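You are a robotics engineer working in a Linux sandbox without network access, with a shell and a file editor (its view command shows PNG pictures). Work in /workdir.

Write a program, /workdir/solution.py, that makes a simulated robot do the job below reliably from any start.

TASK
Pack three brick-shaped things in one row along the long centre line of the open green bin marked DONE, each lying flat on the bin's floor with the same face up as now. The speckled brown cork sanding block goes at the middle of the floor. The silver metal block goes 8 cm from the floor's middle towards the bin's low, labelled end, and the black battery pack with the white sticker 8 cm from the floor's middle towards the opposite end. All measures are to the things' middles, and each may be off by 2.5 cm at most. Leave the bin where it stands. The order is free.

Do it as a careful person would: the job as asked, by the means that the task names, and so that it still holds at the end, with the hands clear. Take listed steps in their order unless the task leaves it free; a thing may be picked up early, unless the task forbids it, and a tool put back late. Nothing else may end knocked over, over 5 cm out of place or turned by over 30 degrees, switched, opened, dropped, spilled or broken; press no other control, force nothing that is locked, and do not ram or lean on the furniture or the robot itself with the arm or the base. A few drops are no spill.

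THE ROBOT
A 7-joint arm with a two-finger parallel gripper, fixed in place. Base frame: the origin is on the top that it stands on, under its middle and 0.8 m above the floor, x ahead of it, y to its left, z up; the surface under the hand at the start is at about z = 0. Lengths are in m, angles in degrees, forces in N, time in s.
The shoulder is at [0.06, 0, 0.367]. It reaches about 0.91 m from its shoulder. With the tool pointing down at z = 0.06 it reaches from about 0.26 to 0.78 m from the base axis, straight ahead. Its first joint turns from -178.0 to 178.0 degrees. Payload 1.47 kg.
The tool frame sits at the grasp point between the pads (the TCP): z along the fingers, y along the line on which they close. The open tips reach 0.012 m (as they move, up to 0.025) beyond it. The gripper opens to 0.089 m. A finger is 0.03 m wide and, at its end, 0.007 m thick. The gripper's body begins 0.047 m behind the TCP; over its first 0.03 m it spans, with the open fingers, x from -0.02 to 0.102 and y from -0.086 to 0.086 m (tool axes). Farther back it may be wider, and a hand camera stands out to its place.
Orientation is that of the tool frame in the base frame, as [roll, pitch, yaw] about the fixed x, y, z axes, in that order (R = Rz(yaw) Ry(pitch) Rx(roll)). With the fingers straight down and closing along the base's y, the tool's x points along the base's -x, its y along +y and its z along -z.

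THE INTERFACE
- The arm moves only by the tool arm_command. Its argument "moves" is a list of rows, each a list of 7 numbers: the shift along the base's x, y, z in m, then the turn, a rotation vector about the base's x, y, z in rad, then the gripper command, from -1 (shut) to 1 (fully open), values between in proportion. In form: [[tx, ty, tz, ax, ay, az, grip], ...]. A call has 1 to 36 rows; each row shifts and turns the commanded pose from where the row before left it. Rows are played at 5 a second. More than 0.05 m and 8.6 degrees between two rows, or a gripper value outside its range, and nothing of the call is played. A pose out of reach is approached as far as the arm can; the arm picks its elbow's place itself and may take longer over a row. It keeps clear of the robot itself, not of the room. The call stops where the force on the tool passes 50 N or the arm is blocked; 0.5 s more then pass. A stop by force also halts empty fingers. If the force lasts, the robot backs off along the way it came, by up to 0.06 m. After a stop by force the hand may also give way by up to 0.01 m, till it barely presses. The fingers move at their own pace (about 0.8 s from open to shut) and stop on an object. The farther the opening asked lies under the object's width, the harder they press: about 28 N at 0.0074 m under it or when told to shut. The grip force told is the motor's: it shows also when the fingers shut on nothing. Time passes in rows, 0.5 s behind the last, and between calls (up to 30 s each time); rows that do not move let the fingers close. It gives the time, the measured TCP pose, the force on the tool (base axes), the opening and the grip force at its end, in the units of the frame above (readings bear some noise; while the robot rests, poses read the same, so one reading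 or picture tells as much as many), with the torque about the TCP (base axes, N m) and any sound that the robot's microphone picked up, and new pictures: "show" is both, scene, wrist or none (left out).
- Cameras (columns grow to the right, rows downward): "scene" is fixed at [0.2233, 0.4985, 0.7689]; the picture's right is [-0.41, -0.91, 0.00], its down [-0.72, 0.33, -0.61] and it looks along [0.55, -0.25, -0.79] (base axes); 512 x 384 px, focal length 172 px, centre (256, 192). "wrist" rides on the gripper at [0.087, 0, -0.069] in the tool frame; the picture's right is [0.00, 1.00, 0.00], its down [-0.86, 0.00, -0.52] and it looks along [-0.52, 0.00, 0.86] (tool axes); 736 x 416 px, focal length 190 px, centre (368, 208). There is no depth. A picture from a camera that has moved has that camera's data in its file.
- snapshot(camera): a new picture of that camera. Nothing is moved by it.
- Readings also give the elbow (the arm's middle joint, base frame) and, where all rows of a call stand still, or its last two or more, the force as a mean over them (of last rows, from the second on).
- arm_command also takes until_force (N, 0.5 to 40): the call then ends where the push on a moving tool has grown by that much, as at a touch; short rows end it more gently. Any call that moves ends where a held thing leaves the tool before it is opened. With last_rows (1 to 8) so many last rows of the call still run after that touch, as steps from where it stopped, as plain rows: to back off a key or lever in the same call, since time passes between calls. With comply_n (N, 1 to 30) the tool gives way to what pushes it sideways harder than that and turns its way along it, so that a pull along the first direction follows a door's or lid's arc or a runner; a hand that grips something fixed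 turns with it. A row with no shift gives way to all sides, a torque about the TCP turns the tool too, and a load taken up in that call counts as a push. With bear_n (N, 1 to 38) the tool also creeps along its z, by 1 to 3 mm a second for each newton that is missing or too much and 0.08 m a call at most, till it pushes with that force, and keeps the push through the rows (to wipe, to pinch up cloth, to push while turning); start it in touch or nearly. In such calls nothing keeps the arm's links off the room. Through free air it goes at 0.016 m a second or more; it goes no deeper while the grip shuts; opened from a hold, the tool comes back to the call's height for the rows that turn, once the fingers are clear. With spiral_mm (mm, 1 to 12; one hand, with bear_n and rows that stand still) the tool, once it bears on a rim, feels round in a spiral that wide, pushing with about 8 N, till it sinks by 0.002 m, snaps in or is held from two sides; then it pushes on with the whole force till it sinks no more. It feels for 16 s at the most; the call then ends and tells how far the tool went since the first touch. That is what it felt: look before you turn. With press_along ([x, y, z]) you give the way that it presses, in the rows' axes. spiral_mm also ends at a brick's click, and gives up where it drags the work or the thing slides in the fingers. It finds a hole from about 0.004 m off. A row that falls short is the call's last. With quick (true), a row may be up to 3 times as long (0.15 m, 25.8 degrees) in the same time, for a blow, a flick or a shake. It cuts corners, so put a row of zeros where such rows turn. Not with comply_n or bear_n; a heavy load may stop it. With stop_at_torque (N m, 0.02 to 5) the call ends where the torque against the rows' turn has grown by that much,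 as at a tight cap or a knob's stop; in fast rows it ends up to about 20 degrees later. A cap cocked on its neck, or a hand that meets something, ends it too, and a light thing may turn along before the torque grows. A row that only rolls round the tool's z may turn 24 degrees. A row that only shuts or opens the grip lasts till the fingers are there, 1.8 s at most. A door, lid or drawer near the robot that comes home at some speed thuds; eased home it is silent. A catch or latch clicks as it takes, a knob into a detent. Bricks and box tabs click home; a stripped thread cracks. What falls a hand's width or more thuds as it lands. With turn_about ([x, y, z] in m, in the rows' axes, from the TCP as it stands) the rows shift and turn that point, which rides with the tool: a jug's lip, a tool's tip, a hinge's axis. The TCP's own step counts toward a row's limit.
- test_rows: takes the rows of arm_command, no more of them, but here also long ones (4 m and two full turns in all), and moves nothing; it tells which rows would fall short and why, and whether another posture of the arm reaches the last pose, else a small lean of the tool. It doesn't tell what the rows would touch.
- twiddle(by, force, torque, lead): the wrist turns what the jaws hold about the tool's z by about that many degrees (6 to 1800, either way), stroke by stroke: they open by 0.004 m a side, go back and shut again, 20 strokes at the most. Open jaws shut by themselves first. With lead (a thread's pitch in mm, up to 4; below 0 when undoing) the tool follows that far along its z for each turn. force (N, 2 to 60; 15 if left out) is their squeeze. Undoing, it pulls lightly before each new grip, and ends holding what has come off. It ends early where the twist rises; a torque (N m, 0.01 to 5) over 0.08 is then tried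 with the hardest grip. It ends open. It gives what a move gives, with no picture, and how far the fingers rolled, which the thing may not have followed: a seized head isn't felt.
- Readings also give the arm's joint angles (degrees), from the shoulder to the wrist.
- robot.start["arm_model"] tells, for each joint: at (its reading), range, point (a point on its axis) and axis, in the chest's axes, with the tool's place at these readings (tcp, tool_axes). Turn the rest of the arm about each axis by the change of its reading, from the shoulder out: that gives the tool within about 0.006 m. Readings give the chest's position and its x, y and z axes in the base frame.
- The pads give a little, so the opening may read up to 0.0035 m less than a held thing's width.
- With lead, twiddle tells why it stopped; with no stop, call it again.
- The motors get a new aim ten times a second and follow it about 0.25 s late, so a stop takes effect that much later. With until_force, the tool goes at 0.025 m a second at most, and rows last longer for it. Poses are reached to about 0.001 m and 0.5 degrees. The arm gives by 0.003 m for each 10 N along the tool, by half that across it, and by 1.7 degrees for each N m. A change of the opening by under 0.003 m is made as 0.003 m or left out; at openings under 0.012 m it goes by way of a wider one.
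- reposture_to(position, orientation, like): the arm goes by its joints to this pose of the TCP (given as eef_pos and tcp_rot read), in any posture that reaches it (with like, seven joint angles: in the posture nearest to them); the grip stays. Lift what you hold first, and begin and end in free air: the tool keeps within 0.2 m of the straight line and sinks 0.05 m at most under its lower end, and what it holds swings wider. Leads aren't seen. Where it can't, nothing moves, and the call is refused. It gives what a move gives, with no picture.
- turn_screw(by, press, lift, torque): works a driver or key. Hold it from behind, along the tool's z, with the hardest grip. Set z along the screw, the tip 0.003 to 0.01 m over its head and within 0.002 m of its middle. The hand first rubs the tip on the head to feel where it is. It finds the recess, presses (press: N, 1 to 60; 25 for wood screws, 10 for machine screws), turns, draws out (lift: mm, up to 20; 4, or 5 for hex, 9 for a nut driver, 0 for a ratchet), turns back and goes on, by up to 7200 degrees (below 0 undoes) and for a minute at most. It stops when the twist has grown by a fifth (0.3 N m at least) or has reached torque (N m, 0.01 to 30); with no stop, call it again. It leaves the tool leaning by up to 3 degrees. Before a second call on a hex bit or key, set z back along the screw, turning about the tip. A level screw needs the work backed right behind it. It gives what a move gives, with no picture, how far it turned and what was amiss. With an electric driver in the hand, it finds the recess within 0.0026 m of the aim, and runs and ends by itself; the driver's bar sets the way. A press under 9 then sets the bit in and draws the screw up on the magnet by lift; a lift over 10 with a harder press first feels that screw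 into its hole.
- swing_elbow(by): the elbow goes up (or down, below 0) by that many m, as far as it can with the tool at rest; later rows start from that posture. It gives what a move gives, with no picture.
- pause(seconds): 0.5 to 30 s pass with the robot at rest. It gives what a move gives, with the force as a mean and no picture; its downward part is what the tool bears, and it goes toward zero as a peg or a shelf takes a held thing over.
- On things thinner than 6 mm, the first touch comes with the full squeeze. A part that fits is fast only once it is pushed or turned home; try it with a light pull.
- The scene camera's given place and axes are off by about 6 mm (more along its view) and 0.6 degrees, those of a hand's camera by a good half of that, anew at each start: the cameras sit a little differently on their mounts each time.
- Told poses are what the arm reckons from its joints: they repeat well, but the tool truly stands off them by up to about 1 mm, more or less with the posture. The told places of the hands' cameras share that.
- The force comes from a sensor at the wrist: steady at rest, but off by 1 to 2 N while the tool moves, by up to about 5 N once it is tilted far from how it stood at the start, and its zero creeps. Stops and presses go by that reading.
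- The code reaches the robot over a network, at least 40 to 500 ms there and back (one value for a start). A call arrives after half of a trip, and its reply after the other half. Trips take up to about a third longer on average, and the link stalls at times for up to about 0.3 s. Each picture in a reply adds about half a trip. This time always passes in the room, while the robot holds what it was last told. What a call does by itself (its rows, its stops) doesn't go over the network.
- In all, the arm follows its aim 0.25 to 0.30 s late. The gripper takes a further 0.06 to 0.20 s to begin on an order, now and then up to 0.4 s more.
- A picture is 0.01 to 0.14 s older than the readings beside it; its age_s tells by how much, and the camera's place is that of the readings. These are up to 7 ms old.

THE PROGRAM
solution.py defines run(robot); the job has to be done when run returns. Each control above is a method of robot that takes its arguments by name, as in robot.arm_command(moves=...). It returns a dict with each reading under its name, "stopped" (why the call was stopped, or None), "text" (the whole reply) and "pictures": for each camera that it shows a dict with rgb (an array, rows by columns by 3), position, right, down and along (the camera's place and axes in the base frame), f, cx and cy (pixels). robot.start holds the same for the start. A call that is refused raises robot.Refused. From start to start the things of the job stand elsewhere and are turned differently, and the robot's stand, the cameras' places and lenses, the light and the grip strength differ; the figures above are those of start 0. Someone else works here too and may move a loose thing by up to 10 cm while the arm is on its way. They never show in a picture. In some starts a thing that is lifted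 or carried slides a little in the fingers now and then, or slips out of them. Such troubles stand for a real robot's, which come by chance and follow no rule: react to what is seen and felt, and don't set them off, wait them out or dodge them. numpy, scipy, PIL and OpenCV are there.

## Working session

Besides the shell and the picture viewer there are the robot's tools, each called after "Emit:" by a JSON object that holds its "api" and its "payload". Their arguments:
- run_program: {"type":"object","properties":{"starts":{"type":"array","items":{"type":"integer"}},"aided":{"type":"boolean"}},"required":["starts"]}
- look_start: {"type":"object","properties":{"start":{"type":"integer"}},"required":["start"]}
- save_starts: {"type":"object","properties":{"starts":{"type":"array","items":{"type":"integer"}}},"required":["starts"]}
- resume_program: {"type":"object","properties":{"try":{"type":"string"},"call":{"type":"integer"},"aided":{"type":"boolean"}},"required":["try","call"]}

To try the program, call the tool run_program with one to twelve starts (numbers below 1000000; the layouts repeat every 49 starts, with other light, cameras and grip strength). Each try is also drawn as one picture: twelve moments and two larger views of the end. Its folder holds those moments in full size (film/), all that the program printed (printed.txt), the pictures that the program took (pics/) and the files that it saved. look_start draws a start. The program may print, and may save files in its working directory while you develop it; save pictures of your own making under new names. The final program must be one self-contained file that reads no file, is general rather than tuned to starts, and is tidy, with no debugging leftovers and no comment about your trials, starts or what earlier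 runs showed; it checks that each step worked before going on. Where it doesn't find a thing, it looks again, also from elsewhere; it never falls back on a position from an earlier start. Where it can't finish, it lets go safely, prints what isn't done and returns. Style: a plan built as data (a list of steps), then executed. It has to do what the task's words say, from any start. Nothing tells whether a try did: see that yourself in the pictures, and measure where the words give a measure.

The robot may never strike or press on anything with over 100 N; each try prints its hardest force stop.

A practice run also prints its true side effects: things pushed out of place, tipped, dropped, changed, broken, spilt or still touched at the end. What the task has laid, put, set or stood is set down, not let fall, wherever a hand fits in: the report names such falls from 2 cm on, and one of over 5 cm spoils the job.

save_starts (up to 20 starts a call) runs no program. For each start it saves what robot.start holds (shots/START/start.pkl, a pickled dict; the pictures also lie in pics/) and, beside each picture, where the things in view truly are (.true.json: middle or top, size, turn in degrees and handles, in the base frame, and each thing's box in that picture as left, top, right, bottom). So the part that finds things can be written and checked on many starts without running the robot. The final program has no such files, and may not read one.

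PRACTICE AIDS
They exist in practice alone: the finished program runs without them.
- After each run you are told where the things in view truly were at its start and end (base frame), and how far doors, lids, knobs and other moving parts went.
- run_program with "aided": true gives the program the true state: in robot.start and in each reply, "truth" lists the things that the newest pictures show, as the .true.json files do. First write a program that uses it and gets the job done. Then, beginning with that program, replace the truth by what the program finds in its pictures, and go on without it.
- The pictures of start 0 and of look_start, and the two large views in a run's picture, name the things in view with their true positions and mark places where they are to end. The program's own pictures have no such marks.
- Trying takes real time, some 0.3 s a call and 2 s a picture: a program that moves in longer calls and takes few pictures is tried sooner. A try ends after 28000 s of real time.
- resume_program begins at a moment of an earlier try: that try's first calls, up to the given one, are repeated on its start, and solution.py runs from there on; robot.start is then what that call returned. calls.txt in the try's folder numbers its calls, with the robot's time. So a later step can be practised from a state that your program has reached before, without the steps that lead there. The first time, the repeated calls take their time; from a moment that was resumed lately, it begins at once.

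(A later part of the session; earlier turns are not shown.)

```bash
cd /workdir && cat src/a_head.py src/b_vision.py
```

```text
"""Packs the cork block, the silver block and the battery pack in a row in the green bin.

Things are found by fitting their known outlines to the camera pictures. Every handling is
planned as a list of steps against a model of the hand, the arm and the bench, and the steps
are then carried out and checked one by one. A thing that can't be gripped well where it lies
is first dragged or pushed to a better place.
"""
import itertools
from dataclasses import dataclass, field
from functools import cached_property

import cv2
import numpy as np
from scipy.ndimage import grey_erosion, maximum_filter
from scipy.spatial import ConvexHull
from scipy.spatial.transform import Rotation

# ---------------------------------------------------------------- geometry


def unit(vectors):
    return vectors / np.maximum(np.linalg.norm(vectors, axis=-1, keepdims=True), 1e-9)


def dot(a, b):
    return np.sum(a * b, axis=-1)


def wrap(degrees, period=360):
    return (degrees + period / 2) % period - period / 2


def grid(*axes):
    """All combinations of the given values, one to a row."""
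    return np.array(list(itertools.product(*axes)), float)


def frame(x=0, y=0, z=0, roll=0, pitch=0, yaw=0):
    """The 4x4 pose with this position and these angles; arrays give a stack of poses."""
    values = np.stack(np.broadcast_arrays(x, y, z, roll, pitch, yaw), -1).astype(float)
    shape = values.shape[:-1]
    turns = Rotation.from_euler("xyz", values[..., 3:].reshape(-1, 3), degrees=True)
    pose = np.zeros(shape + (4, 4))
    pose[..., :3, :3] = turns.as_matrix().reshape(shape + (3, 3))
    pose[..., :3, 3] = values[..., :3]
    pose[..., 3, 3] = 1
    return pose


def shifted(pose, offset):
    """The pose moved by an offset in base axes."""
    offset = np.asarray(offset, float)
    return frame(offset[..., 0], offset[..., 1], offset[..., 2]) @ pose


def turned(pose, vectors):
    return vectors @ np.swapaxes(pose[..., :3, :3], -1, -2)


def placed(pose, points):
    return turned(pose, points) + pose[..., None, :3, 3]


def place_of(pose):
    return pose[..., :3, 3]


def yaw_of(pose):
    return np.degrees(np.arctan2(pose[..., 1, 0], pose[..., 0, 0]))


inverse = np.linalg.inv
UP = np.array([0.0, 0.0, 1.0])
CORNERS = grid((-0.5, 0.5), (-0.5, 0.5), (-0.5, 0.5))


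@dataclass
class Box:
    pose: np.ndarray
    size: np.ndarray

    def distance(self, points):
        """Signed distance of the points from the box."""
        beyond = np.abs((points - place_of(self.pose)) @ self.pose[:3, :3]) - np.asarray(self.size) / 2
        outside = np.maximum(beyond, 0)
        deepest = np.maximum(np.maximum(beyond[..., 0], beyond[..., 1]), beyond[..., 2])
        return np.sqrt(np.einsum("...i,...i", outside, outside)) + np.minimum(deepest, 0)

    def ray_length(self, eye, rays):
        """How far each ray runs, in its own lengths, till it meets the box."""
        start = (eye - place_of(self.pose)) @ self.pose[:3, :3]
        along = rays @ self.pose[:3, :3] + 1e-9
        reach = np.sign(along) * np.asarray(self.size) / 2
        enter, leave = ((-reach - start) / along).max(-1), ((reach - start) / along).min(-1)
        return np.where((enter < leave) & (enter > 0), enter, np.inf)


# ---------------------------------------------------------------- the robot's own shape

SHOULDER = np.array([0.06, 0.0, 0.367])
UPPER_ARM, FOREARM = np.hypot(0.0525, 0.293), np.hypot(0.0775, 0.3425)
UPPER_ARM_BEND, FOREARM_BEND = np.arctan2(0.0525, 0.293), np.arctan2(0.0775, 0.3425)
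WRIST_LENGTH, WRIST_OFFSET = 0.247, 0.076
FULL_OPENING = 0.089
FINGER_WIDTH, FINGER_THICKNESS = 0.03, 0.007
HAND_CAMERA = np.array([0.087, 0.0, -0.069])
CAMERA_SLANT = 31.0
PLATE = Box(frame(0, 0.045, 0.085), (0.28, 0.35, 0.03))
ARM_FOOT = Box(frame(0.06, 0, 0.26), (0.13, 0.13, 0.32))
STAND_COLUMNS = (  # x, y, radius, top: pedestal, the arm's foot, pole, the pole's foot
    (0.0, 0.0, 0.15, 0.07), (0.06, 0.0, 0.066, 0.42), (-0.11, 0.17, 0.03, 1.5), (-0.11, 0.17, 0.045, 0.13))


def tip_reach(opening):
    """How far the finger tips stand beyond the TCP at this opening."""
    return np.sqrt(0.055 ** 2 - (opening / 2 - 0.009) ** 2) - 0.030


def hand_spheres(opening):
    """Spheres that cover the hand, as rows of x, y, z and radius in tool axes; fingers first."""
    half, tip = opening / 2, tip_reach(opening)
    crank = np.arctan2(tip + 0.030, half - 0.009) - np.radians(25)
    knuckle = [(0, 0.035 + arm * np.cos(crank), -0.091 + arm * np.sin(crank), 0.009) for arm in (0.047, 0.03)]
    finger = [(x, half + out, tip - back, radius) for out, back, radius, xs in (
        (0.0035, 0.003, 0.004, np.linspace(-0.012, 0.012, 5)), (0.0035, 0.010, 0.004, np.linspace(-0.012, 0.012, 5)),
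        (0.0065, 0.020, 0.007, (-0.009, 0, 0.009)), (0.0065, 0.031, 0.007, (-0.009, 0, 0.009)),
        (0.010, 0.043, 0.009, (-0.008, 0.008)), (0.017, 0.053, 0.010, (-0.007, 0.007)),
        (0.025, 0.062, 0.010, (-0.006, 0.006))) for x in xs]
    body = [(0, y, -0.071, 0.026) for y in (-0.028, 0, 0.028)] + [
        (0, -0.022, -0.10, 0.033), (0, 0.022, -0.10, 0.033), (0, -0.011, -0.135, 0.04), (0, 0.011, -0.135, 0.04),
        (0, 0, -0.17, 0.045), (0, 0, -0.21, 0.045), (0, 0, -0.25, 0.045), (-0.044, 0, -0.099, 0.025),
        (0.093, 0, -0.083, 0.019), (0.07, 0, -0.10, 0.011), (0.05, 0, -0.112, 0.011)]
    side = np.array(finger + knuckle)
    return np.vstack([np.stack([side, side * [1, -1, 1, 1]], 1).reshape(-1, 4), body])


FINGER_SPHERES, TIP_SPHERES = 48, 32

# ---------------------------------------------------------------- what is looked for


@dataclass
class Outline:
    """Points on a body's edges, where `inside` colour meets `outside` colour when the edge is a contour."""
    edges: list  # per edge: start, end, the two face normals, the outward direction
    inside: str
    outside: str
    weight: float = 1.0

    def __post_init__(self):
        start, end, *normals = np.swapaxes(np.array(self.edges, float), 0, 1)
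        lengths = np.linalg.norm(end - start, axis=1)
        counts = np.ceil(min(6 * len(lengths), 70) * lengths / lengths.sum()).astype(int)
        edge = np.repeat(np.arange(len(counts)), counts)
        share = np.concatenate([(np.arange(count) + 0.8) / (count + 0.6) for count in counts])
        self.points = start[edge] + share[:, None] * (end - start)[edge]
        self.spans = ((end - start) / counts[:, None])[edge]
        self.first, self.second, self.outward = (normal[edge] for normal in normals)


def solid_edges(corners):
    """The edges of the convex body with these corners."""
    hull = ConvexHull(corners)
    normals = hull.equations[:, :3]
    return [(*hull.points[np.delete(hull.simplices[face], corner)], normals[face], normals[other], normals[face] + normals[other])
            for face, others in enumerate(hull.neighbors) for corner, other in enumerate(others)
            if face < other and normals[face] @ normals[other] < 0.98]


def bevelled(size, top, bottom):
    """The corners of a box whose upper and lower corners are cut back by these widths."""
    cuts = np.where(CORNERS[:, 2:] > 0, top, bottom)
    return np.vstack([CORNERS * (size - 2 * cuts * (1 - axis)) for axis in np.eye(3)])


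def decal_edges(middle, across, along, normal):
    corners = np.array(middle) + np.array([(-1, -1), (1, -1), (1, 1), (-1, 1)]) @ np.array([across, along]) / 2
    return [(a, b, normal, (0, 0, 0), (a + b) / 2 - middle) for a, b in zip(corners, np.roll(corners, -1, 0))]


BIN_LENGTH, BIN_WIDTH, BIN_HEIGHT, BIN_LOW_END, BIN_CUT = 0.26, 0.20, 0.089, 0.045, 0.044
BIN_WALL, BIN_LIP, BIN_FLOOR = 0.004, 0.0035, 0.004


def bin_walls(pose):
    x, y, thick = BIN_LENGTH / 2, BIN_WIDTH / 2, BIN_WALL + BIN_LIP
    inset = (BIN_WALL - BIN_LIP) / 2
    walls = [Box(frame(end * (x - BIN_WALL / 2), 0, height / 2), (BIN_WALL, BIN_WIDTH, height))
             for end, height in ((1, BIN_HEIGHT), (-1, BIN_LOW_END + 0.003))]
    for side in (inset - y, y - inset):
        walls += [Box(frame(BIN_CUT / 2, side, BIN_HEIGHT / 2), (BIN_LENGTH - BIN_CUT, thick, BIN_HEIGHT)),
                  Box(frame(BIN_CUT - x, side, 0.045, pitch=45), (0.064, thick, 0.064))]
    return [Box(pose @ wall.pose, wall.size) for wall in walls]


def finger_outline(opening):
    """The finger ends as a picture shows them, less their bevelled tips."""
    size, tip = np.array([FINGER_WIDTH + 0.002, FINGER_THICKNESS, 0.012]), tip_reach(opening) - 0.0026
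    edges = [edge for side in (-1, 1)
             for edge in solid_edges(CORNERS * size + (0, side * (opening + FINGER_THICKNESS) / 2, tip - size[2] / 2))
             if max(edge[0][2], edge[1][2]) > tip - 0.001]
    return Outline(edges, "black", "not black")


@dataclass(eq=False)
class Thing:
    name: str
    size: np.ndarray  # long side, short side, height
    colour: str
    outlines: list
    slot: float = None  # its goal along the bin's centre line, towards the high end
    looks: tuple = ()  # how its top and its underside differ
    pose: np.ndarray = None
    doubt: float = np.inf  # how far off the pose may be
    support: float = 0.0  # how well the last picture bore the pose out
    last_seen: np.ndarray = None
    set_down: bool = False  # the hand laid it where it is
    disturbed: bool = False  # it fell or was pushed, so it may lie on any face or lean on something

    @property
    def is_bin(self):
        return self.slot is None

    @cached_property
    def fill(self):
        """Points that show its colour from any side."""
        if self.is_bin:
            return grid(np.linspace(-0.1, 0.11, 6), np.linspace(-0.085, 0.085, 5), (0.045,))
        return grid(np.linspace(-0.4, 0.4, 5), (-0.3, 0, 0.3), (-0.1, 0.35)) * self.size

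    def boxes(self):
        if self.pose is None:
            return []
        return bin_walls(self.pose) if self.is_bin else [Box(self.pose, self.size)]


def make_bricks():
    """The three things, in the order in which none has to be carried over another."""
    battery, cork, silver = np.array([(0.075, 0.05, 0.045), (0.11, 0.062, 0.03), (0.07, 0.045, 0.022)])
    sticker = Outline(decal_edges((0, 0, battery[2] / 2), (0.036, 0, 0), (0, 0.038, 0), UP), "white", "black")
    return [Thing("battery pack", battery, "black or white",
                  [Outline(solid_edges(bevelled(battery, 0.006, 0.006)), "black", "not black"), sticker], 0.08, ("white", "black")),
            Thing("cork sanding block", cork, "cork",
                  [Outline(solid_edges(bevelled(cork, 0.003, 0.002)), "cork", "not cork")], 0.0, ("speckled", "not speckled")),
            Thing("silver block", silver, "grey", [Outline(solid_edges(CORNERS * silver), "dull", "green")], -0.08)]


def make_bin():
    """The bin; its frame lies under the floor's middle, with x towards the high end."""
    x, y = BIN_LENGTH / 2, BIN_WIDTH / 2
    side = np.array([(-x, y, 0), (x, y, 0), (-x, y, BIN_LOW_END),
                     (BIN_CUT - x, y + BIN_LIP, BIN_HEIGHT), (x, y + BIN_LIP, BIN_HEIGHT)])
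    label = decal_edges((-x, 0, 0.022), (0, 0.155, 0), (0, 0, 0.035), (-1, 0, 0))
    return Thing("bin", np.array([BIN_LENGTH, BIN_WIDTH, BIN_HEIGHT]), "bin", [
        Outline(solid_edges(np.vstack([side, side * [1, -1, 1]])), "bin", "not bin"), Outline(label, "dull", "green", 0.3)])


# ---------------------------------------------------------------- pictures


def above(values, level, softness):
    return 0.5 + 0.5 * np.tanh((values - level) / softness)


def colour_maps(rgb):
    """For each kind of surface, how much each pixel looks like it (0 to 1)."""
    smooth = cv2.GaussianBlur(rgb.astype(np.float32), (0, 0), 0.6) + 8
    light = smooth[..., 1]
    red, blue = np.log(smooth[..., 0] / light), np.log(smooth[..., 2] / light)
    grain = np.abs(np.log(light / cv2.GaussianBlur(light, (0, 0), 3)))
    matlike = (red < -0.35) & (blue < -0.1) & (blue > -0.42) & (light > 55)
    mat_red, mat_blue, mat_light = ((np.median(red[matlike]), np.median(blue[matlike]), np.percentile(light[matlike], 60))
                                    if matlike.mean() > 0.02 else (-0.65, -0.27, 115.0))
    light, pale = light / mat_light, 0.55 * max(mat_red, -0.7)
    green = above(-red, -pale, 0.08) * above(-blue, 0.04, 0.06)
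    bin_green = green * above(-blue, 0.14 - mat_blue, 0.05)
    plain = above(-np.hypot(red, blue), -0.3, 0.08)
    maps = {"green": green, "bin": bin_green, "mat": green - bin_green, "plain": plain, "bright": above(light, 1.05, 0.1),
            "cork": above(red, 0.02, 0.08) * above(-blue, 0.17, 0.06) * above(blue + 1.5 * red, -0.55, 0.1),
            "speckled": above(cv2.GaussianBlur(grain, (0, 0), 3), 0.03, 0.01),
            "dull": above(-np.hypot(red, blue), pale - 0.03, 0.08) * above(light, 0.42, 0.08),
            "grey": plain * above(light, 0.62, 0.08), "white": plain * above(light, 1.0, 0.2),
            "black": above(-light, -0.72, 0.12) * above(red, -0.42, 0.1)}
    maps.update({"rgb": rgb, "black or white": np.maximum(maps["black"], plain)})
    maps.update({"not " + name: 1 - maps[name] for name in ("bin", "cork", "speckled", "black")})
    return {name: values.astype(np.float32) for name, values in maps.items()}


class View:
    """One picture with its camera; `hand` is the tool's pose and opening if the camera rides on it."""

    def __init__(self, picture, hand=None):
        self.told_eye = self.eye = np.array(picture["position"], float)
        self.axes = np.array([picture[name] for name in ("right", "down", "along")], float)
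        self.focal, self.centre = picture["f"], np.array([picture["cx"], picture["cy"]]) - 0.5
        self.maps, self.blurs, self.hand = colour_maps(picture["rgb"]), {}, hand
        self.height, self.width = picture["rgb"].shape[:2]
        pixels = np.stack(np.meshgrid(np.arange(0.5, self.width, 2), np.arange(0.5, self.height, 2)), -1)
        self.rays = unit((pixels - self.centre) / self.focal @ self.axes[:2] + self.axes[2])
        self.correct(np.zeros(3), 0.005)

    def correct(self, mount_error, doubt=0.0015):
        """Moves a hand camera to where it truly sits, and notes which pixels the hand covers."""
        self.open = np.ones(self.rays.shape[:2], bool)
        if self.hand is None:
            return
        tool, opening = self.hand
        self.eye = self.told_eye + tool[:3, :3] @ mount_error
        spheres = hand_spheres(opening)[:FINGER_SPHERES]
        towards = placed(tool, spheres[:, :3]) - self.eye
        self.open = (self.rays @ towards.T < np.sqrt(dot(towards, towards) - (spheres[:, 3] + doubt) ** 2)).all(-1)
        body_edge = self.project(placed(tool, np.array([[0.025, 0, -0.047 + doubt]])))[0, 1]
        self.open[int(body_edge / 2):] = False

    def project(self, points):
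        seen = (points - self.eye) @ self.axes.T
        pixels = seen[..., :2] / np.maximum(seen[..., 2:], 1e-3) * self.focal + self.centre
        return np.where(seen[..., 2:] > 0.01, np.clip(pixels, -1e4, 1e4), -1e4)

    def colour(self, name, blur=0.0):
        level = int(np.round(2 * np.log2(max(blur, 0.5))))
        if (name, level) not in self.blurs:
            self.blurs[name, level] = cv2.GaussianBlur(self.maps[name], (0, 0), 2 ** (level / 2))
        return self.blurs[name, level]

    def unhidden(self, boxes, nearer_than=np.inf):
        """The pixels that show neither the hand nor one of the boxes."""
        clear = self.open.copy()
        for box in boxes:
            corners = self.project(placed(box.pose, CORNERS * box.size)) / 2
            behind = corners.min() == -5e3
            (left, top), (right, bottom) = np.maximum([corners.min(0), corners.max(0) + 2 + behind * 1e4], 0).astype(int)
            window = np.s_[top:bottom, left:right]
            clear[window] &= box.ray_length(self.eye, self.rays[window]) >= nearer_than
        return cv2.resize(clear.astype(np.float32), (self.width, self.height))

    def read(self, image, points):
        return read(image, self.project(points))


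def read(image, pixels):
    """The image's values at these pixels; 0 beyond its border."""
    flat = pixels.reshape(-1, pixels.shape[-2], 2).astype(np.float32)
    return cv2.remap(image, flat, None, cv2.INTER_LINEAR).reshape(pixels.shape[:-1] + image.shape[2:])


@dataclass
class Trace:
    """What a view shows across the points of a contour; one row for each pose."""
    points: np.ndarray
    across: np.ndarray  # the direction out of the contour, square to the line of sight
    in_sight: np.ndarray  # each point's share of the contour, 0 where it is hidden
    strength: np.ndarray  # how clearly there is an edge near it
    offset: np.ndarray  # how far out that edge lies


def trace(view, mask, outline, poses, step, strict):
    """Looks across the outline's contour, four steps to each side, for its edge in the picture."""
    points = placed(poses, outline.points)
    rays = unit(points - view.eye)
    contour = (dot(turned(poses, outline.first), rays) < 0) != (dot(turned(poses, outline.second), rays) < 0)
    across = np.cross(turned(poses, outline.spans), rays)
    lengths = contour * np.linalg.norm(across, axis=-1)
    across = unit(across) * np.sign(dot(across, turned(poses, outline.outward)))[..., None]
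    pixel = max(np.median((points - view.eye) @ view.axes[2]), 0.05) / view.focal
    step, steps = max(step, 0.7 * pixel), np.arange(-6, 7)
    pixels = view.project(points)
    line = pixels[..., None, :] + steps[:, None] * (view.project(points + step * across) - pixels)[..., None, :]
    inside, outside, shades = (read(view.colour(name, 0.6 * step / pixel), line) for name in (outline.inside, outline.outside, "rgb"))
    contrast = inside[..., :-4] * outside[..., 4:] * np.exp(-(steps[2:-2] / 4.5) ** 4)
    slope = shades[..., 3:-1, :] - shades[..., 1:-3, :]
    edge = contrast ** 2 * (dot(slope, slope) + 10)
    offset = step * (edge @ steps[2:-2]) / (np.sum(edge, -1) + 1e-6)
    in_sight = lengths * read(mask, line[..., [4, 8], :]).prod(-1) / (lengths.sum(-1, keepdims=True) + 1e-9)
    strength = above(contrast.max(-1), 0.4, 0.15) / (1 + (offset / (2 * step)) ** 4) ** strict
    return Trace(points, across, in_sight, strength, offset)


ANY_WAY = np.eye(6)  # ways to move, as rows: shift along and turn about the base axes
ON_THE_LEVEL, SHIFTING = ANY_WAY[[0, 1, 5]], ANY_WAY[:3]


@dataclass
class Fit:
    pose: np.ndarray
    support: float  # how well the pictures bear it out, 0 to 1
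    in_sight: float  # share of its contour that isn't hidden
    doubt: float

    @property
    def merit(self):
        return self.support * self.in_sight ** 0.25


class Fitter:
    """Fits a thing's outlines to a set of views, in which the boxes may hide part of it."""

    def __init__(self, thing, views, near, boxes, freedoms=ON_THE_LEVEL):
        self.thing, self.views, self.freedoms, self.lever = thing, views, freedoms, thing.size[0] / 3
        ranges = [np.linalg.norm(view.eye - near) for view in views]
        self.masks = [view.unhidden(boxes, np.inf if thing.is_bin else far) for view, far in zip(views, ranges)]
        doubts = np.array([0.01 * far + (0.001 if view.hand else 0.01) for view, far in zip(views, ranges)])
        self.weights, self.doubt = 1 / doubts / np.sum(1 / doubts), doubts.min()

    def traces(self, poses, step, strict=False):
        return [(weight * outline.weight, trace(view, mask, outline, poses, step, strict)) for outline in self.thing.outlines
                for view, mask, weight in zip(self.views, self.masks, self.weights)]

    def equations(self, poses, traces):
        """The least-squares equations for the move that lays each pose's contour on the edges found."""
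        matrix = vector = 0
        for weight, found in traces:
            turning = np.cross(found.points - place_of(poses)[:, None], found.across) / self.lever
            slopes = np.concatenate([found.across, turning], -1) @ self.freedoms.T
            weighted = np.swapaxes(slopes * (weight * found.in_sight * found.strength)[..., None], 1, 2)
            matrix, vector = matrix + weighted @ slopes, vector + weighted @ found.offset[..., None]
        return matrix + 0.01 * np.eye(len(self.freedoms)), vector

    def improved(self, poses, step):
        moves = np.linalg.solve(*self.equations(poses, self.traces(poses, step)))[..., 0] @ self.freedoms
        poses = shifted(poses, moves[:, :3])
        poses[:, :3, :3] = Rotation.from_rotvec(moves[:, 3:] / self.lever).as_matrix() @ poses[:, :3, :3]
        return poses

    def filled(self, poses):
        """How much of the thing shows its colour at each pose, as far as it is in sight."""
        points, shown, in_sight = placed(poses, self.thing.fill), 0.01, 0.02
        for view, mask, weight in zip(self.views, self.masks, self.weights):
            seen = weight * view.read(mask, points)
            shown += np.mean(seen * view.read(view.maps[self.thing.colour], points), -1)
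            in_sight += np.mean(seen, -1)
        return shown / in_sight

    def right_way_round(self, pose):
        """Above 0 where the thing's top and underside look as they should at this pose, below 0 where not."""
        evidence = 0
        for side, colour in zip((0.5, -0.5), self.thing.looks):
            points = placed(pose, grid((-0.2, -0.1, 0, 0.1, 0.2), (-0.25, 0, 0.25), (side,)) * self.thing.size)
            for view, mask, weight in zip(self.views, self.masks, self.weights):
                facing = np.clip(unit(view.eye - points) @ pose[:3, 2] * side * 4 - 0.3, 0, 1) * view.read(mask, points)
                evidence += weight * np.mean(facing * (view.read(view.colour(colour), points) - 0.5))
        return evidence

    def judged(self, poses, step=0.0012):
        """The fits of these poses, the best first."""
        traces = self.traces(poses, step, strict=True)
        sums = np.array([[weight * np.sum(found.in_sight * found.strength, -1), weight * found.in_sight.sum(-1)]
                         for weight, found in traces])
        confirmed, in_sight = np.swapaxes(sums.reshape(len(self.thing.outlines), -1, 2, len(poses)).sum(1), 0, 1)
        supports = np.minimum(confirmed.sum(0) / (in_sight.sum(0) + 0.04), np.min((2 * confirmed + 0.1) / (in_sight + 0.1), 0)
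                              + self.thing.is_bin)
        supports *= np.minimum(1, self.filled(poses) / 0.75)
        firmness = np.linalg.eigvalsh(self.equations(poses, traces)[0])[:, 0]
        fits = map(Fit, poses, supports, in_sight[0], self.doubt * np.sqrt(0.3 / np.minimum(firmness, 0.3)))
        return sorted(fits, key=lambda fit: -fit.support)

    def refined(self, poses, step, kept=6):
        """Draws the poses onto the picture's edges, from coarse steps to fine; the best fit comes first."""
        while step > 0.0005:
            poses = self.improved(self.improved(poses, step), step)
            step *= 0.6
            if len(poses) > kept:
                poses = np.array([fit.pose for fit in self.judged(poses, step)[:max(kept, len(poses) // 2)]])
        return self.judged(poses)


def mount_error(view):
    """Where the hand camera sits, against its told place, as the fingers in its picture show."""
    tool, opening = view.hand
    fingers = Thing("fingers", np.full(3, FINGER_WIDTH), "black", [finger_outline(opening)], 0)
    fitter = Fitter(fingers, [view], place_of(tool), [], SHIFTING)
    fitter.masks = [np.ones_like(view.maps["mat"])]
    return place_of(inverse(fitter.refined(tool[None], 0.002)[0].pose) @ tool)


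# ---------------------------------------------------------------- the bench from above

CELL = 0.005
CHART_CORNER = np.array([-0.8, -1.2])
CHART = np.stack(np.meshgrid(np.arange(-0.8, 1.3, CELL), np.arange(-1.2, 1.2, CELL)), -1)


def chart_points(height):
    return np.concatenate([CHART, np.full(CHART.shape[:2] + (1,), height)], -1)


def chart_value(chart, points):
    cells = np.clip(np.round((points[..., :2] - CHART_CORNER) / CELL).astype(int), 0, np.array(chart.shape[::-1]) - 1)
    return chart[cells[..., 1], cells[..., 0]]


def spread(chart, metres):
    return cv2.GaussianBlur(chart, (0, 0), metres / CELL)


def likely_places(thing, view, allowed, count=4):
    """The places on the chart where the view shows a patch of the thing's colours and size."""
    points = chart_points(thing.size[2] / (2 if thing.is_bin else 1))
    mask = view.unhidden([PLATE, ARM_FOOT])
    if thing.colour == "black or white" and not thing.disturbed:
        dark, light = (view.read(view.maps[colour] * mask, points) for colour in ("black", "white"))
        response = 4 * (spread(light, 0.012) - spread(light, 0.045)) * spread(dark, 0.022)
    else:
        patch = view.read(view.maps[thing.colour] * mask, points)
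        response = spread(patch, thing.size[1] / 4) - spread(patch, thing.size[0] * 0.6)
    peaks = (response == maximum_filter(response, int(thing.size[1] / CELL))) & (response > 0.12) & allowed
    return CHART[peaks][np.argsort(-response[peaks])[:count]]


def fit_near(thing, views, spot, boxes):
    """Fits a thing that lies flat at about this spot, however it is turned; the best fit comes first."""
    fitter = Fitter(thing, views, spot, boxes)
    fits = fitter.refined(frame(*spot, yaw=np.arange(0, 180, 15)), thing.size[1] / 10)
    if thing.is_bin:
        turns = np.array([fit.pose for fit in fits[:3]])[:, None] @ frame(yaw=np.arange(0, 360, 90))
        fits = fitter.refined(turns.reshape(-1, 4, 4), 0.012, kept=12)
    return fits


FACES = frame(roll=[0, 180, 90, -90, 0, 0], pitch=[0, 0, 0, 0, 90, -90])  # a thing turned to lie on each of its faces
HALF_TURNS = frame(roll=[0, 180])


def face_of(poses):
    """Which of FACES a thing at these poses is nearest to; 0 is the right way up."""
    return np.argmax(poses[..., 2, :3] @ FACES[:, 2, :3].T, -1)


def resting_poses(thing, ground, yaws):
    """The thing on each of its faces and turned by each of the yaws, over this point on the ground."""
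    lying = shifted(FACES, (np.abs(FACES[:, 2, :3]) @ thing.size / 2)[:, None] * UP)
    return (frame(*ground, yaw=yaws) @ lying[:, None]).reshape(-1, 4, 4)


def is_propped(thing, pose, boxes):
    """Whether a thing could stay at this pose: it touches one of the boxes, and sinks into nothing."""
    points = placed(pose, grid(*[np.linspace(-0.5, 0.5, 11)] * 3) * thing.size)
    return points[:, 2].min() > -0.005 and abs(min(box.distance(points).min() for box in boxes)) < 0.006


def fit_tumbled(thing, views, ground, boxes):
    """Fits a thing near this point on the ground that may lie on any face, or lean on something."""
    poses, step = resting_poses(thing, ground, np.arange(0, 180, 22.5)), thing.size[1] / 10
    fitter = Fitter(thing, views, ground, boxes)
    fits = fitter.refined(poses, step, kept=12)
    if fits[0].support < 0.85:
        tilts = frame(roll=[0, 30, -30, 0, 0], pitch=[0, 0, 0, 30, -30])
        poses = shifted(poses[:, None] @ tilts, 0.015 * UP).reshape(-1, 4, 4)
        fits += [Fit(fit.pose, fit.support - 0.08, fit.in_sight, fitter.doubt)
                 for fit in Fitter(thing, views, ground, boxes, ANY_WAY).refined(poses, step, kept=24)
                 if is_propped(thing, fit.pose, boxes)]
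    fits = [Fit(fit.pose @ turn, fit.support, fit.in_sight, fit.doubt) for fit in fits for turn in HALF_TURNS]
    return max(fits, key=lambda fit: fit.merit + 0.02 * fit.pose[2, 2] + 0.5 * fitter.right_way_round(fit.pose))
```

```bash
cd /workdir && cat src/c_room.py src/d_motion.py src/e_world.py
```

```text
WALL_SETBACK, CLUTTER_HEIGHT = 0.07, 0.05


def distance_to(cells):
    return np.minimum(cv2.distanceTransform((~cells).astype(np.uint8), cv2.DIST_L2, 5) * CELL, 10)


def without_slivers(cells, width):
    return distance_to(distance_to(~cells) > width / 2) <= width / 2


class Bench:
    """What the pictures have shown of the bench: its mat, the clutter on it and the wall behind it."""

    def __init__(self):
        self.mat, self.plain, self.searched = (np.zeros(CHART.shape[:2], bool) for _ in range(3))
        self.darker_side, self.wall_normal, self.wall_offset = np.zeros(3), UP, np.inf
        self.inside = self.clutter_gap = np.ones(CHART.shape[:2], np.float32)

    def note(self, view, boxes):
        points = chart_points(0)
        ranges = np.linalg.norm(points - view.eye, axis=-1)
        shown = (view.read(view.unhidden(boxes), points) > 0.9) & (ranges < 2.4 * view.eye[2])
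        self.mat |= without_slivers(shown & (view.read(view.maps["mat"], points) > 0.7), 0.015)
        if view.hand:
            self.searched |= shown & (ranges < 0.55)
            self.plain |= shown & (view.read(view.maps["plain"], points) > 0.5)
        top = without_slivers(self.mat, 0.06)
        top = self.mat & (distance_to(top) < 0.2) | (np.linalg.norm(CHART, axis=-1) < 0.1)
        border = cv2.convexHull(cv2.findNonZero(top.astype(np.uint8)))
        covered = cv2.fillConvexPoly(np.zeros(top.shape, np.uint8), border, 1) > 0
        self.inside = distance_to(~covered) - distance_to(covered)
        self.find_wall(view, border[:, 0] * CELL + CHART_CORNER)

    def note_clutter(self, boxes):
        """Clutter is whatever stands on the mat, plain in colour, and isn't one of the boxes."""
        clutter = self.plain & ~self.mat & (self.inside > 0)
        for box in [*boxes, Box(PLATE.pose, (0.3, 0.37, 0.2))]:
            clutter[clutter] = box.distance(chart_points(0)[clutter]) > 0.02
        self.clutter_gap = distance_to(without_slivers(clutter, 0.025))

    def find_wall(self, view, corners):
        """The wall runs along that long side beyond which the pictures are darker; the aisle's floor is bright."""
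        normals = frame(yaw=np.arange(0, 180, 0.5))[:, :3, 0]
        normal = normals[np.argmin(np.ptp(corners @ normals[:, :2].T, axis=0))]
        clear = view.unhidden([PLATE])
        for side in (normal, -normal):
            along = np.cross(side, UP)
            spread_out = corners @ along[:2]
            points = grid(np.linspace(spread_out.min(), spread_out.max(), 30), [np.max(corners @ side[:2]) + WALL_SETBACK],
                          (0.11, 0.15, 0.19)) @ [along, side, UP]
            in_front = (points[0] - view.eye) @ side > 0
            self.darker_side += side * (view.read((1 - 2 * view.maps["bright"]) * clear, points).mean() if in_front else -1)
        self.wall_normal = normal * np.sign(normal @ self.darker_side)
        self.wall_offset = np.max(corners @ self.wall_normal[:2]) + WALL_SETBACK
# ---------------------------------------------------------------- postures and routes

IMPOSSIBLE = 100.0
SAG = 0.015  # how far a carried thing may have slid down in the fingers
TURNED_DOWN = frame(roll=180)


def posture(tools):
    """The joint angles, elbow and wrist with which the arm, its elbow up, holds the tool at these poses."""
    along = tools[..., :3, 2]
    flange = place_of(tools) - WRIST_LENGTH * along
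    lever = outward = unit((flange - SHOULDER) * [1, 1, 0])
    for _ in range(4):
        lever = unit(lever - dot(lever, along)[..., None] * along)
        wrist = flange - WRIST_OFFSET * lever
        out = unit((wrist - SHOULDER) * [1, 1, 0])
        ahead, high = dot(wrist - SHOULDER, out), wrist[..., 2] - SHOULDER[2]
        span = np.hypot(ahead, high) + 1e-6
        upper = np.arctan2(ahead, high) - np.arccos(np.clip(
            (UPPER_ARM ** 2 + span ** 2 - FOREARM ** 2) / (2 * UPPER_ARM * span), -1, 1))
        lower = np.arctan2(ahead - UPPER_ARM * np.sin(upper), high - UPPER_ARM * np.cos(upper)) + FOREARM_BEND
        forearm = np.sin(lower)[..., None] * out + np.cos(lower)[..., None] * UP
        across = forearm - dot(forearm, along)[..., None] * along
        found, lever = lever, across * np.sign(dot(across, outward))[..., None] + 0.3 * outward
    elbow = SHOULDER + UPPER_ARM * (np.sin(upper)[..., None] * out + np.cos(upper)[..., None] * UP)
    bend = np.arctan2(dot(found, forearm), dot(along, forearm))
    hinge, level = np.cross(found, along), np.cross(UP, out)
    joints = [np.arctan2(out[..., 1], out[..., 0]), upper - UPPER_ARM_BEND, 0 * upper, lower - upper + UPPER_ARM_BEND,
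              np.arctan2(dot(np.cross(level, hinge), forearm), dot(level, hinge)), bend,
              np.arctan2(-dot(tools[..., :3, 0], hinge), dot(tools[..., :3, 0], found))]
    return np.degrees(np.stack(joints, -1)), elbow, wrist


def chain(joints):
    """The tool's pose, the elbow and the wrist at these joint angles."""
    q = np.moveaxis(np.asarray(joints, float), -1, 0)
    elbow = frame(*SHOULDER, pitch=q[1], yaw=q[0]) @ frame(yaw=q[2]) @ frame(0.0525, 0, 0.293, pitch=q[3])
    wrist = elbow @ frame(-0.0775, 0, 0.3425, pitch=q[5], yaw=q[4])
    return wrist @ frame(-WRIST_OFFSET, 0, WRIST_LENGTH, yaw=q[6] + 180), place_of(elbow), place_of(wrist)


def from_polar(bearing, radius, height, lean, sway, spin):
    """A tool pose about the shoulder's axis; without lean, sway and spin it points down, camera outwards."""
    return frame(SHOULDER[0], yaw=bearing) @ frame(radius, 0, height, sway, -lean) @ frame(yaw=spin) @ TURNED_DOWN


def polar_place(point):
    x, y, _ = np.moveaxis(point - SHOULDER, -1, 0)
    return np.degrees(np.arctan2(y, x)), np.hypot(x, y)


def to_polar(tool):
    bearing, radius = polar_place(place_of(tool))
    pitch, sway, spin = Rotation.from_matrix((frame(yaw=-bearing) @ tool @ TURNED_DOWN)[:3, :3]).as_euler("YXZ", degrees=True)
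    last_joint = posture(tool)[0][6]
    return np.array([bearing, radius, tool[2, 3], -pitch, sway, wrap(spin + last_joint) - last_joint])


def backed(tools, distance):
    """The tool drawn back along its own axis; several distances add a last axis to the stack."""
    back = frame(z=-np.asarray(distance, float))
    return tools @ back if back.ndim == 2 else tools[..., None, :, :] @ back


def pinch(margin, least, comfortable):
    """A cost that grows as a margin shrinks from comfortable (0) to the least allowed (1), and then leaps."""
    return np.maximum((comfortable - margin) / (comfortable - least), 0) ** 2 + IMPOSSIBLE * (margin < least)


class Room:
    """Rates tool poses by the room that they leave between the robot, its load and everything else."""

    def __init__(self, world, without=None):
        self.world, self.bench, self.boxes = world, world.bench, [PLATE, *world.boxes(without)]

    def gap(self, points, radii):
        """The least distance of each set of spheres from the boxes and the robot's stand."""
        gaps = [box.distance(points) for box in self.boxes]
        for x, y, radius, top in STAND_COLUMNS:
            aside, over = np.hypot(points[..., 0] - x, points[..., 1] - y) - radius, points[..., 2] - top
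            gaps.append(np.where((aside > 0) & (over > 0), np.hypot(aside, over), np.maximum(aside, over)))
        return (np.min(gaps, 0) - radii).min(-1)

    def clutter(self, points, radii):
        gaps = np.hypot(chart_value(self.bench.clutter_gap, points), np.maximum(points[..., 2] - CLUTTER_HEIGHT, 0)) - radii
        return 4 * np.clip(1 - gaps.min(-1) / 0.02, 0, 2) ** 2

    def wall(self, points, radii):
        return pinch((self.bench.wall_offset - points @ self.bench.wall_normal - radii).min(-1), 0.08, 0.14)

    def body_strain(self, tools, elbow, wrist, opening, comfort, least=0.004):
        spheres = hand_spheres(opening)
        points, radii = placed(tools, spheres[:, :3]), spheres[:, 3]
        arm = np.stack([elbow, (elbow + wrist) / 2, (elbow + 3 * wrist) / 4, wrist], -2)
        heights = points[..., 2] - radii - self.world.ground_under(place_of(tools))[..., 2:]
        return (pinch(self.gap(points, radii), least, comfort) + self.clutter(points, radii) + self.wall(points, radii)
                + pinch(heights[..., FINGER_SPHERES:].min(-1), 0.008, 0.02) + IMPOSSIBLE * (heights.min(-1) < 0.001)
                + self.wall(arm, 0.07) + pinch(self.gap(arm[..., 1:, :], 0.055), 0.002, 0.03))

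    def strain(self, tools, opening, comfort=0.015):
        """How ill the arm and the empty hand fit at these poses."""
        joints, elbow, wrist = posture(tools)
        span = np.linalg.norm(wrist - SHOULDER, axis=-1)
        folded = polar_place(place_of(backed(tools, WRIST_LENGTH)))[1]
        return (self.body_strain(tools, elbow, wrist, opening, comfort) + pinch(UPPER_ARM + FOREARM - span, 0.004, 0.025)
                + pinch(span, 0.15, 0.18) + pinch(folded, 0.17, 0.22) + pinch(180 - np.abs(joints[..., 6]), 18, 45)
                + 2 * pinch(180 - np.abs(joints[..., 0]), 3, 70) + IMPOSSIBLE * self.failed_near(tools))

    def failed_near(self, tools):
        near = np.zeros(tools.shape[:-2], bool)
        for pose in self.world.failed:
            near |= np.linalg.norm((tools - pose)[..., :3, :] * [0.05, 0.05, 0.05, 1], axis=(-2, -1)) < 0.015
        return near

    def load_strain(self, thing, poses, comfort=0.015, least=0.004):
        """How ill a thing fits at these poses."""
        points = placed(poses, thing.outlines[0].points)
        off_bench = 3 * np.clip((0.07 - chart_value(self.bench.inside, place_of(poses))) / 0.04, 0, 3) ** 2
        return pinch(self.gap(points, 0), least, comfort) + self.clutter(points, 0) + off_bench

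    def carrying_strain(self, thing, poses):
        """How ill a thing is carried at these poses: best low, and over nothing but free mat or floor."""
        underside = placed(poses, CORNERS * thing.size)[..., 2].min(-1)
        dropped = shifted(poses, -underside[..., None] * UP)
        sagged = np.minimum(self.load_strain(thing, shifted(poses, -SAG * UP), 0.025), 1.5)
        return (3 * (self.load_strain(thing, poses, 0.03) + sagged) + pinch(underside, 0.005, 0.045) + (underside / 0.1) ** 2
                + np.minimum(2 * self.load_strain(thing, dropped, 0.02), 4))

    def route(self, start, goal, opening, thing=None, grip=None):
        """The cost and the tool poses of the best way between two poses; a thing may be held in the given grip."""
        for detour in (0, 0.32):
            tools, ends = lattice(start, goal, detour)
            costs = 0.2 + 2 * self.strain(tools, opening, 0.04)
            if thing is None:
                costs += np.maximum(0.16 - tools[..., 2, 3], 0) * 10
            else:
                costs += self.carrying_strain(thing, tools @ inverse(grip))
            costs[ends[0]] = costs[ends[1]] = 0.1
            nodes = cheapest_way(costs, *ends)
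            if costs[nodes].max() < 2:
                break
        return costs[nodes].sum() if costs[nodes].max() < IMPOSSIBLE else np.inf, tools[nodes]

    def swing_strain(self, joints, goals, opening):
        """How ill the arm fits on its way by the joints from these angles to each of the goals."""
        way = np.linspace(np.broadcast_to(joints, goals.shape), goals, 24, axis=-2)
        return self.body_strain(*chain(way[..., 2:, :]), opening, 0.08, 0.02).max(-1)


def lattice(start, goal, detour):
    """Tool poses between two poses, by progress, height and step to the side, and the indices of the two."""
    first, last = to_polar(start), to_polar(goal) + [1e-3, 0, 0, 0, 0, 0]
    swing = np.radians(np.clip(abs(last[0] - first[0]), 1e-4, 150))
    count = 3 + int(np.max(np.abs(last - first) / [1.5 / max(first[1], last[1]), 0.026, 1, 8, 8, 10]))
    share = np.linspace(0, 1, count)
    bearing, _, _, *turns = (first + share[:, None] * (last - first)).T
    chord = np.sin(swing) / (np.sin((1 - share) * swing) / first[1] + np.sin(share * swing) / last[1])
    line = place_of(from_polar(bearing, chord, 0, 0, 0, 0))
    steps = np.arange(-detour, detour + 0.01, 0.032)
    places = line[:, None] + steps[:, None] * unit(np.cross(np.gradient(line, axis=0), UP))[:, None]
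    heights = np.arange(min(first[2], last[2]), max(first[2], last[2], 0.18) + 0.08, 0.018)
    tools = from_polar(*np.array(polar_place(places))[:, :, None], heights[:, None], *np.array(turns)[..., None, None])
    ends = [(index, np.argmin(np.abs(heights - pose[2, 3])), len(steps) // 2) for index, pose in ((0, start), (count - 1, goal))]
    tools[ends[0]], tools[ends[1]] = start, goal
    return tools, ends


def cheapest_way(costs, start, goal):
    """The index of the cheapest chain of neighbouring cells from start to goal."""
    moves = grid(*[(-1, 0, 1)] * costs.ndim).astype(int)
    lengths = np.linalg.norm(moves, axis=1)
    to_go, last = np.full(costs.shape, np.inf), None
    to_go[goal] = 0
    while not np.array_equal(to_go, last):
        last, to_go = to_go, np.minimum(to_go, costs + grey_erosion(
            to_go, structure=-0.3 * lengths.reshape((3,) * costs.ndim), mode="nearest"))
    nodes = [start]
    while nodes[-1] != goal:
        around = np.clip(nodes[-1] + moves, 0, np.array(costs.shape) - 1)
        nodes.append(tuple(around[np.argmin(to_go[tuple(around.T)] + 0.3 * lengths)]))
    return tuple(np.transpose(nodes))
# ---------------------------------------------------------------- what is known

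CONFIRMED = 0.007  # the doubt under which a pose is good enough to act on
SURE, PLAUSIBLE = 0.66, 0.45  # levels of support
WITHIN_REACH = polar_place(chart_points(0))[1] < 1.0


def mismatch(thing, first, second):
    """How far the thing's corners lie apart between two poses."""
    corners = CORNERS * thing.size
    gaps = np.linalg.norm(placed(first, corners)[:, None] - placed(second, corners), axis=-1)
    return gaps.diagonal().max() if thing.is_bin else gaps.min(1).max()


class World:
    """The bench, the bin and the three things, as the pictures have shown them so far."""

    def __init__(self):
        self.bench, self.bin, self.bricks = Bench(), make_bin(), make_bricks()
        self.things = [self.bin, *self.bricks]
        self.failed = []  # tool poses that the arm didn't get to

    def boxes(self, without=None):
        return [box for thing in self.things if thing is not without for box in thing.boxes()]

    def screens(self, thing=None):
        """What may hide the thing from a camera."""
        return [PLATE, ARM_FOOT, *self.boxes(thing)]

    def in_bin(self, points):
        if self.bin.pose is None:
            return np.zeros(points.shape[:-1], bool)
        return Box(self.bin.pose, self.bin.size).distance(points * [1, 1, 0]) < 0

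    def ground_under(self, points):
        return points * [1, 1, 0] + BIN_FLOOR * self.in_bin(points)[..., None] * UP

    def resting_at(self, thing, point):
        return point * [1, 1, 0] if thing.is_bin else self.ground_under(point) + thing.size[2] / 2 * UP

    def slot_error(self, thing):
        if max(thing.doubt, self.bin.doubt) > CONFIRMED or thing.pose[2, 2] < 0.99:
            return np.inf
        return np.linalg.norm((inverse(self.bin.pose) @ thing.pose)[:2, 3] - [thing.slot, 0])

    def update(self, view, held=None):
        """Takes in a picture: follows the things that are known well, and looks for the others."""
        self.bench.note(view, self.screens())
        for thing in self.things:
            if thing is not held and thing.doubt <= CONFIRMED and view.hand:
                self.follow(thing, view)
            if thing is not held and thing.doubt > CONFIRMED:
                self.seek(thing, view)
        self.bench.note_clutter(self.boxes())

    def follow(self, thing, view):
        fitter = Fitter(thing, [view], place_of(thing.pose), self.screens(thing))
        if fitter.doubt > 0.005 or fitter.judged(thing.pose[None])[0].in_sight < 0.4:
            return
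        fit = fitter.refined(thing.pose[None], 0.002)[0]
        if fit.support < PLAUSIBLE:
            thing.doubt, thing.support = 2 * CONFIRMED, 0
        elif fit.support > SURE and (fit.doubt < 1.3 * thing.doubt or mismatch(thing, fit.pose, thing.pose) > 2 * fit.doubt):
            thing.pose, thing.doubt, thing.support = fit.pose, min(fit.doubt, CONFIRMED), fit.merit

    def candidates(self, thing, view):
        """The spots at which the thing is worth fitting: where it is thought to be, and where its colour shows."""
        allowed = (self.bench.inside > -0.03) & WITHIN_REACH
        if not view.hand:
            allowed &= ~self.bench.searched
        if thing.pose is not None and thing.disturbed:
            allowed &= np.linalg.norm(CHART - thing.pose[:2, 3], axis=-1) < 0.2
        guesses = [place_of(thing.pose)] if thing.pose is not None and view.hand else []
        return guesses + [np.append(spot, 0) for spot in likely_places(thing, view, allowed)]

    def is_taken(self, thing, pose):
        return not thing.is_bin and any(other.support > SURE and np.linalg.norm(place_of(other.pose - pose)[:2]) < 0.03
                                        for other in self.bricks[:self.bricks.index(thing)])

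    def seek(self, thing, view):
        """Takes the thing's best fit in the view, if that is better than what is known."""
        for spot in self.candidates(thing, view):
            fit, *rivals = fit_near(thing, [view], self.resting_at(thing, spot), self.screens(thing))
            unclear = any(rival.support > fit.support - 0.05 and mismatch(thing, rival.pose, fit.pose) > 0.02 for rival in rivals)
            if unclear or fit.support < SURE or fit.in_sight < (0.7 if thing.is_bin else 0.45):
                fit.doubt = max(fit.doubt, 2 * CONFIRMED)
            away = np.inf if thing.pose is None else np.linalg.norm(place_of(fit.pose - thing.pose))
            if away < 0.05:
                better = fit.doubt < 0.8 * thing.doubt or fit.merit > thing.support and (
                    fit.doubt < 1.2 * thing.doubt or thing.support == 0)
            elif away < 0.15:
                better = fit.merit > thing.support or fit.doubt <= CONFIRMED < thing.doubt
            else:
                better = thing.pose is None or fit.merit > max(thing.support, SURE)
            if better and fit.merit > PLAUSIBLE and not self.is_taken(thing, fit.pose):
                thing.pose, thing.doubt, thing.support = fit.pose, fit.doubt, fit.merit

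    def seek_tumbled(self, thing, views):
        """Takes the best fit of a disturbed thing in several views."""
        fit = max((fit_tumbled(thing, views, self.ground_under(spot), self.screens(thing))
                   for spot in self.candidates(thing, views[-1])[:3]), key=lambda fit: fit.merit)
        thing.doubt = min(fit.doubt, CONFIRMED) if fit.merit > SURE else 2 * CONFIRMED
        if fit.merit > PLAUSIBLE:
            thing.pose, thing.support = fit.pose, fit.merit

    def forget(self, thing):
        thing.last_seen, thing.pose, thing.doubt, thing.support = place_of(thing.pose), None, np.inf, 0

    def next_to_search(self, thing, eye):
        """The place most worth a look: much of the bench around it is unseen, and it is near."""
        unseen = (self.bench.inside > 0.02) & ~self.bench.searched & WITHIN_REACH & (np.linalg.norm(CHART, axis=-1) > 0.16)
        near = eye if thing.last_seen is None else thing.last_seen
        worth = spread(unseen.astype(np.float32), 0.08) * unseen / (0.3 + np.linalg.norm(CHART - near[:2], axis=-1))
        if worth.max() > 0.1:
            return np.append(CHART.reshape(-1, 2)[np.argmax(worth)], 0)
```

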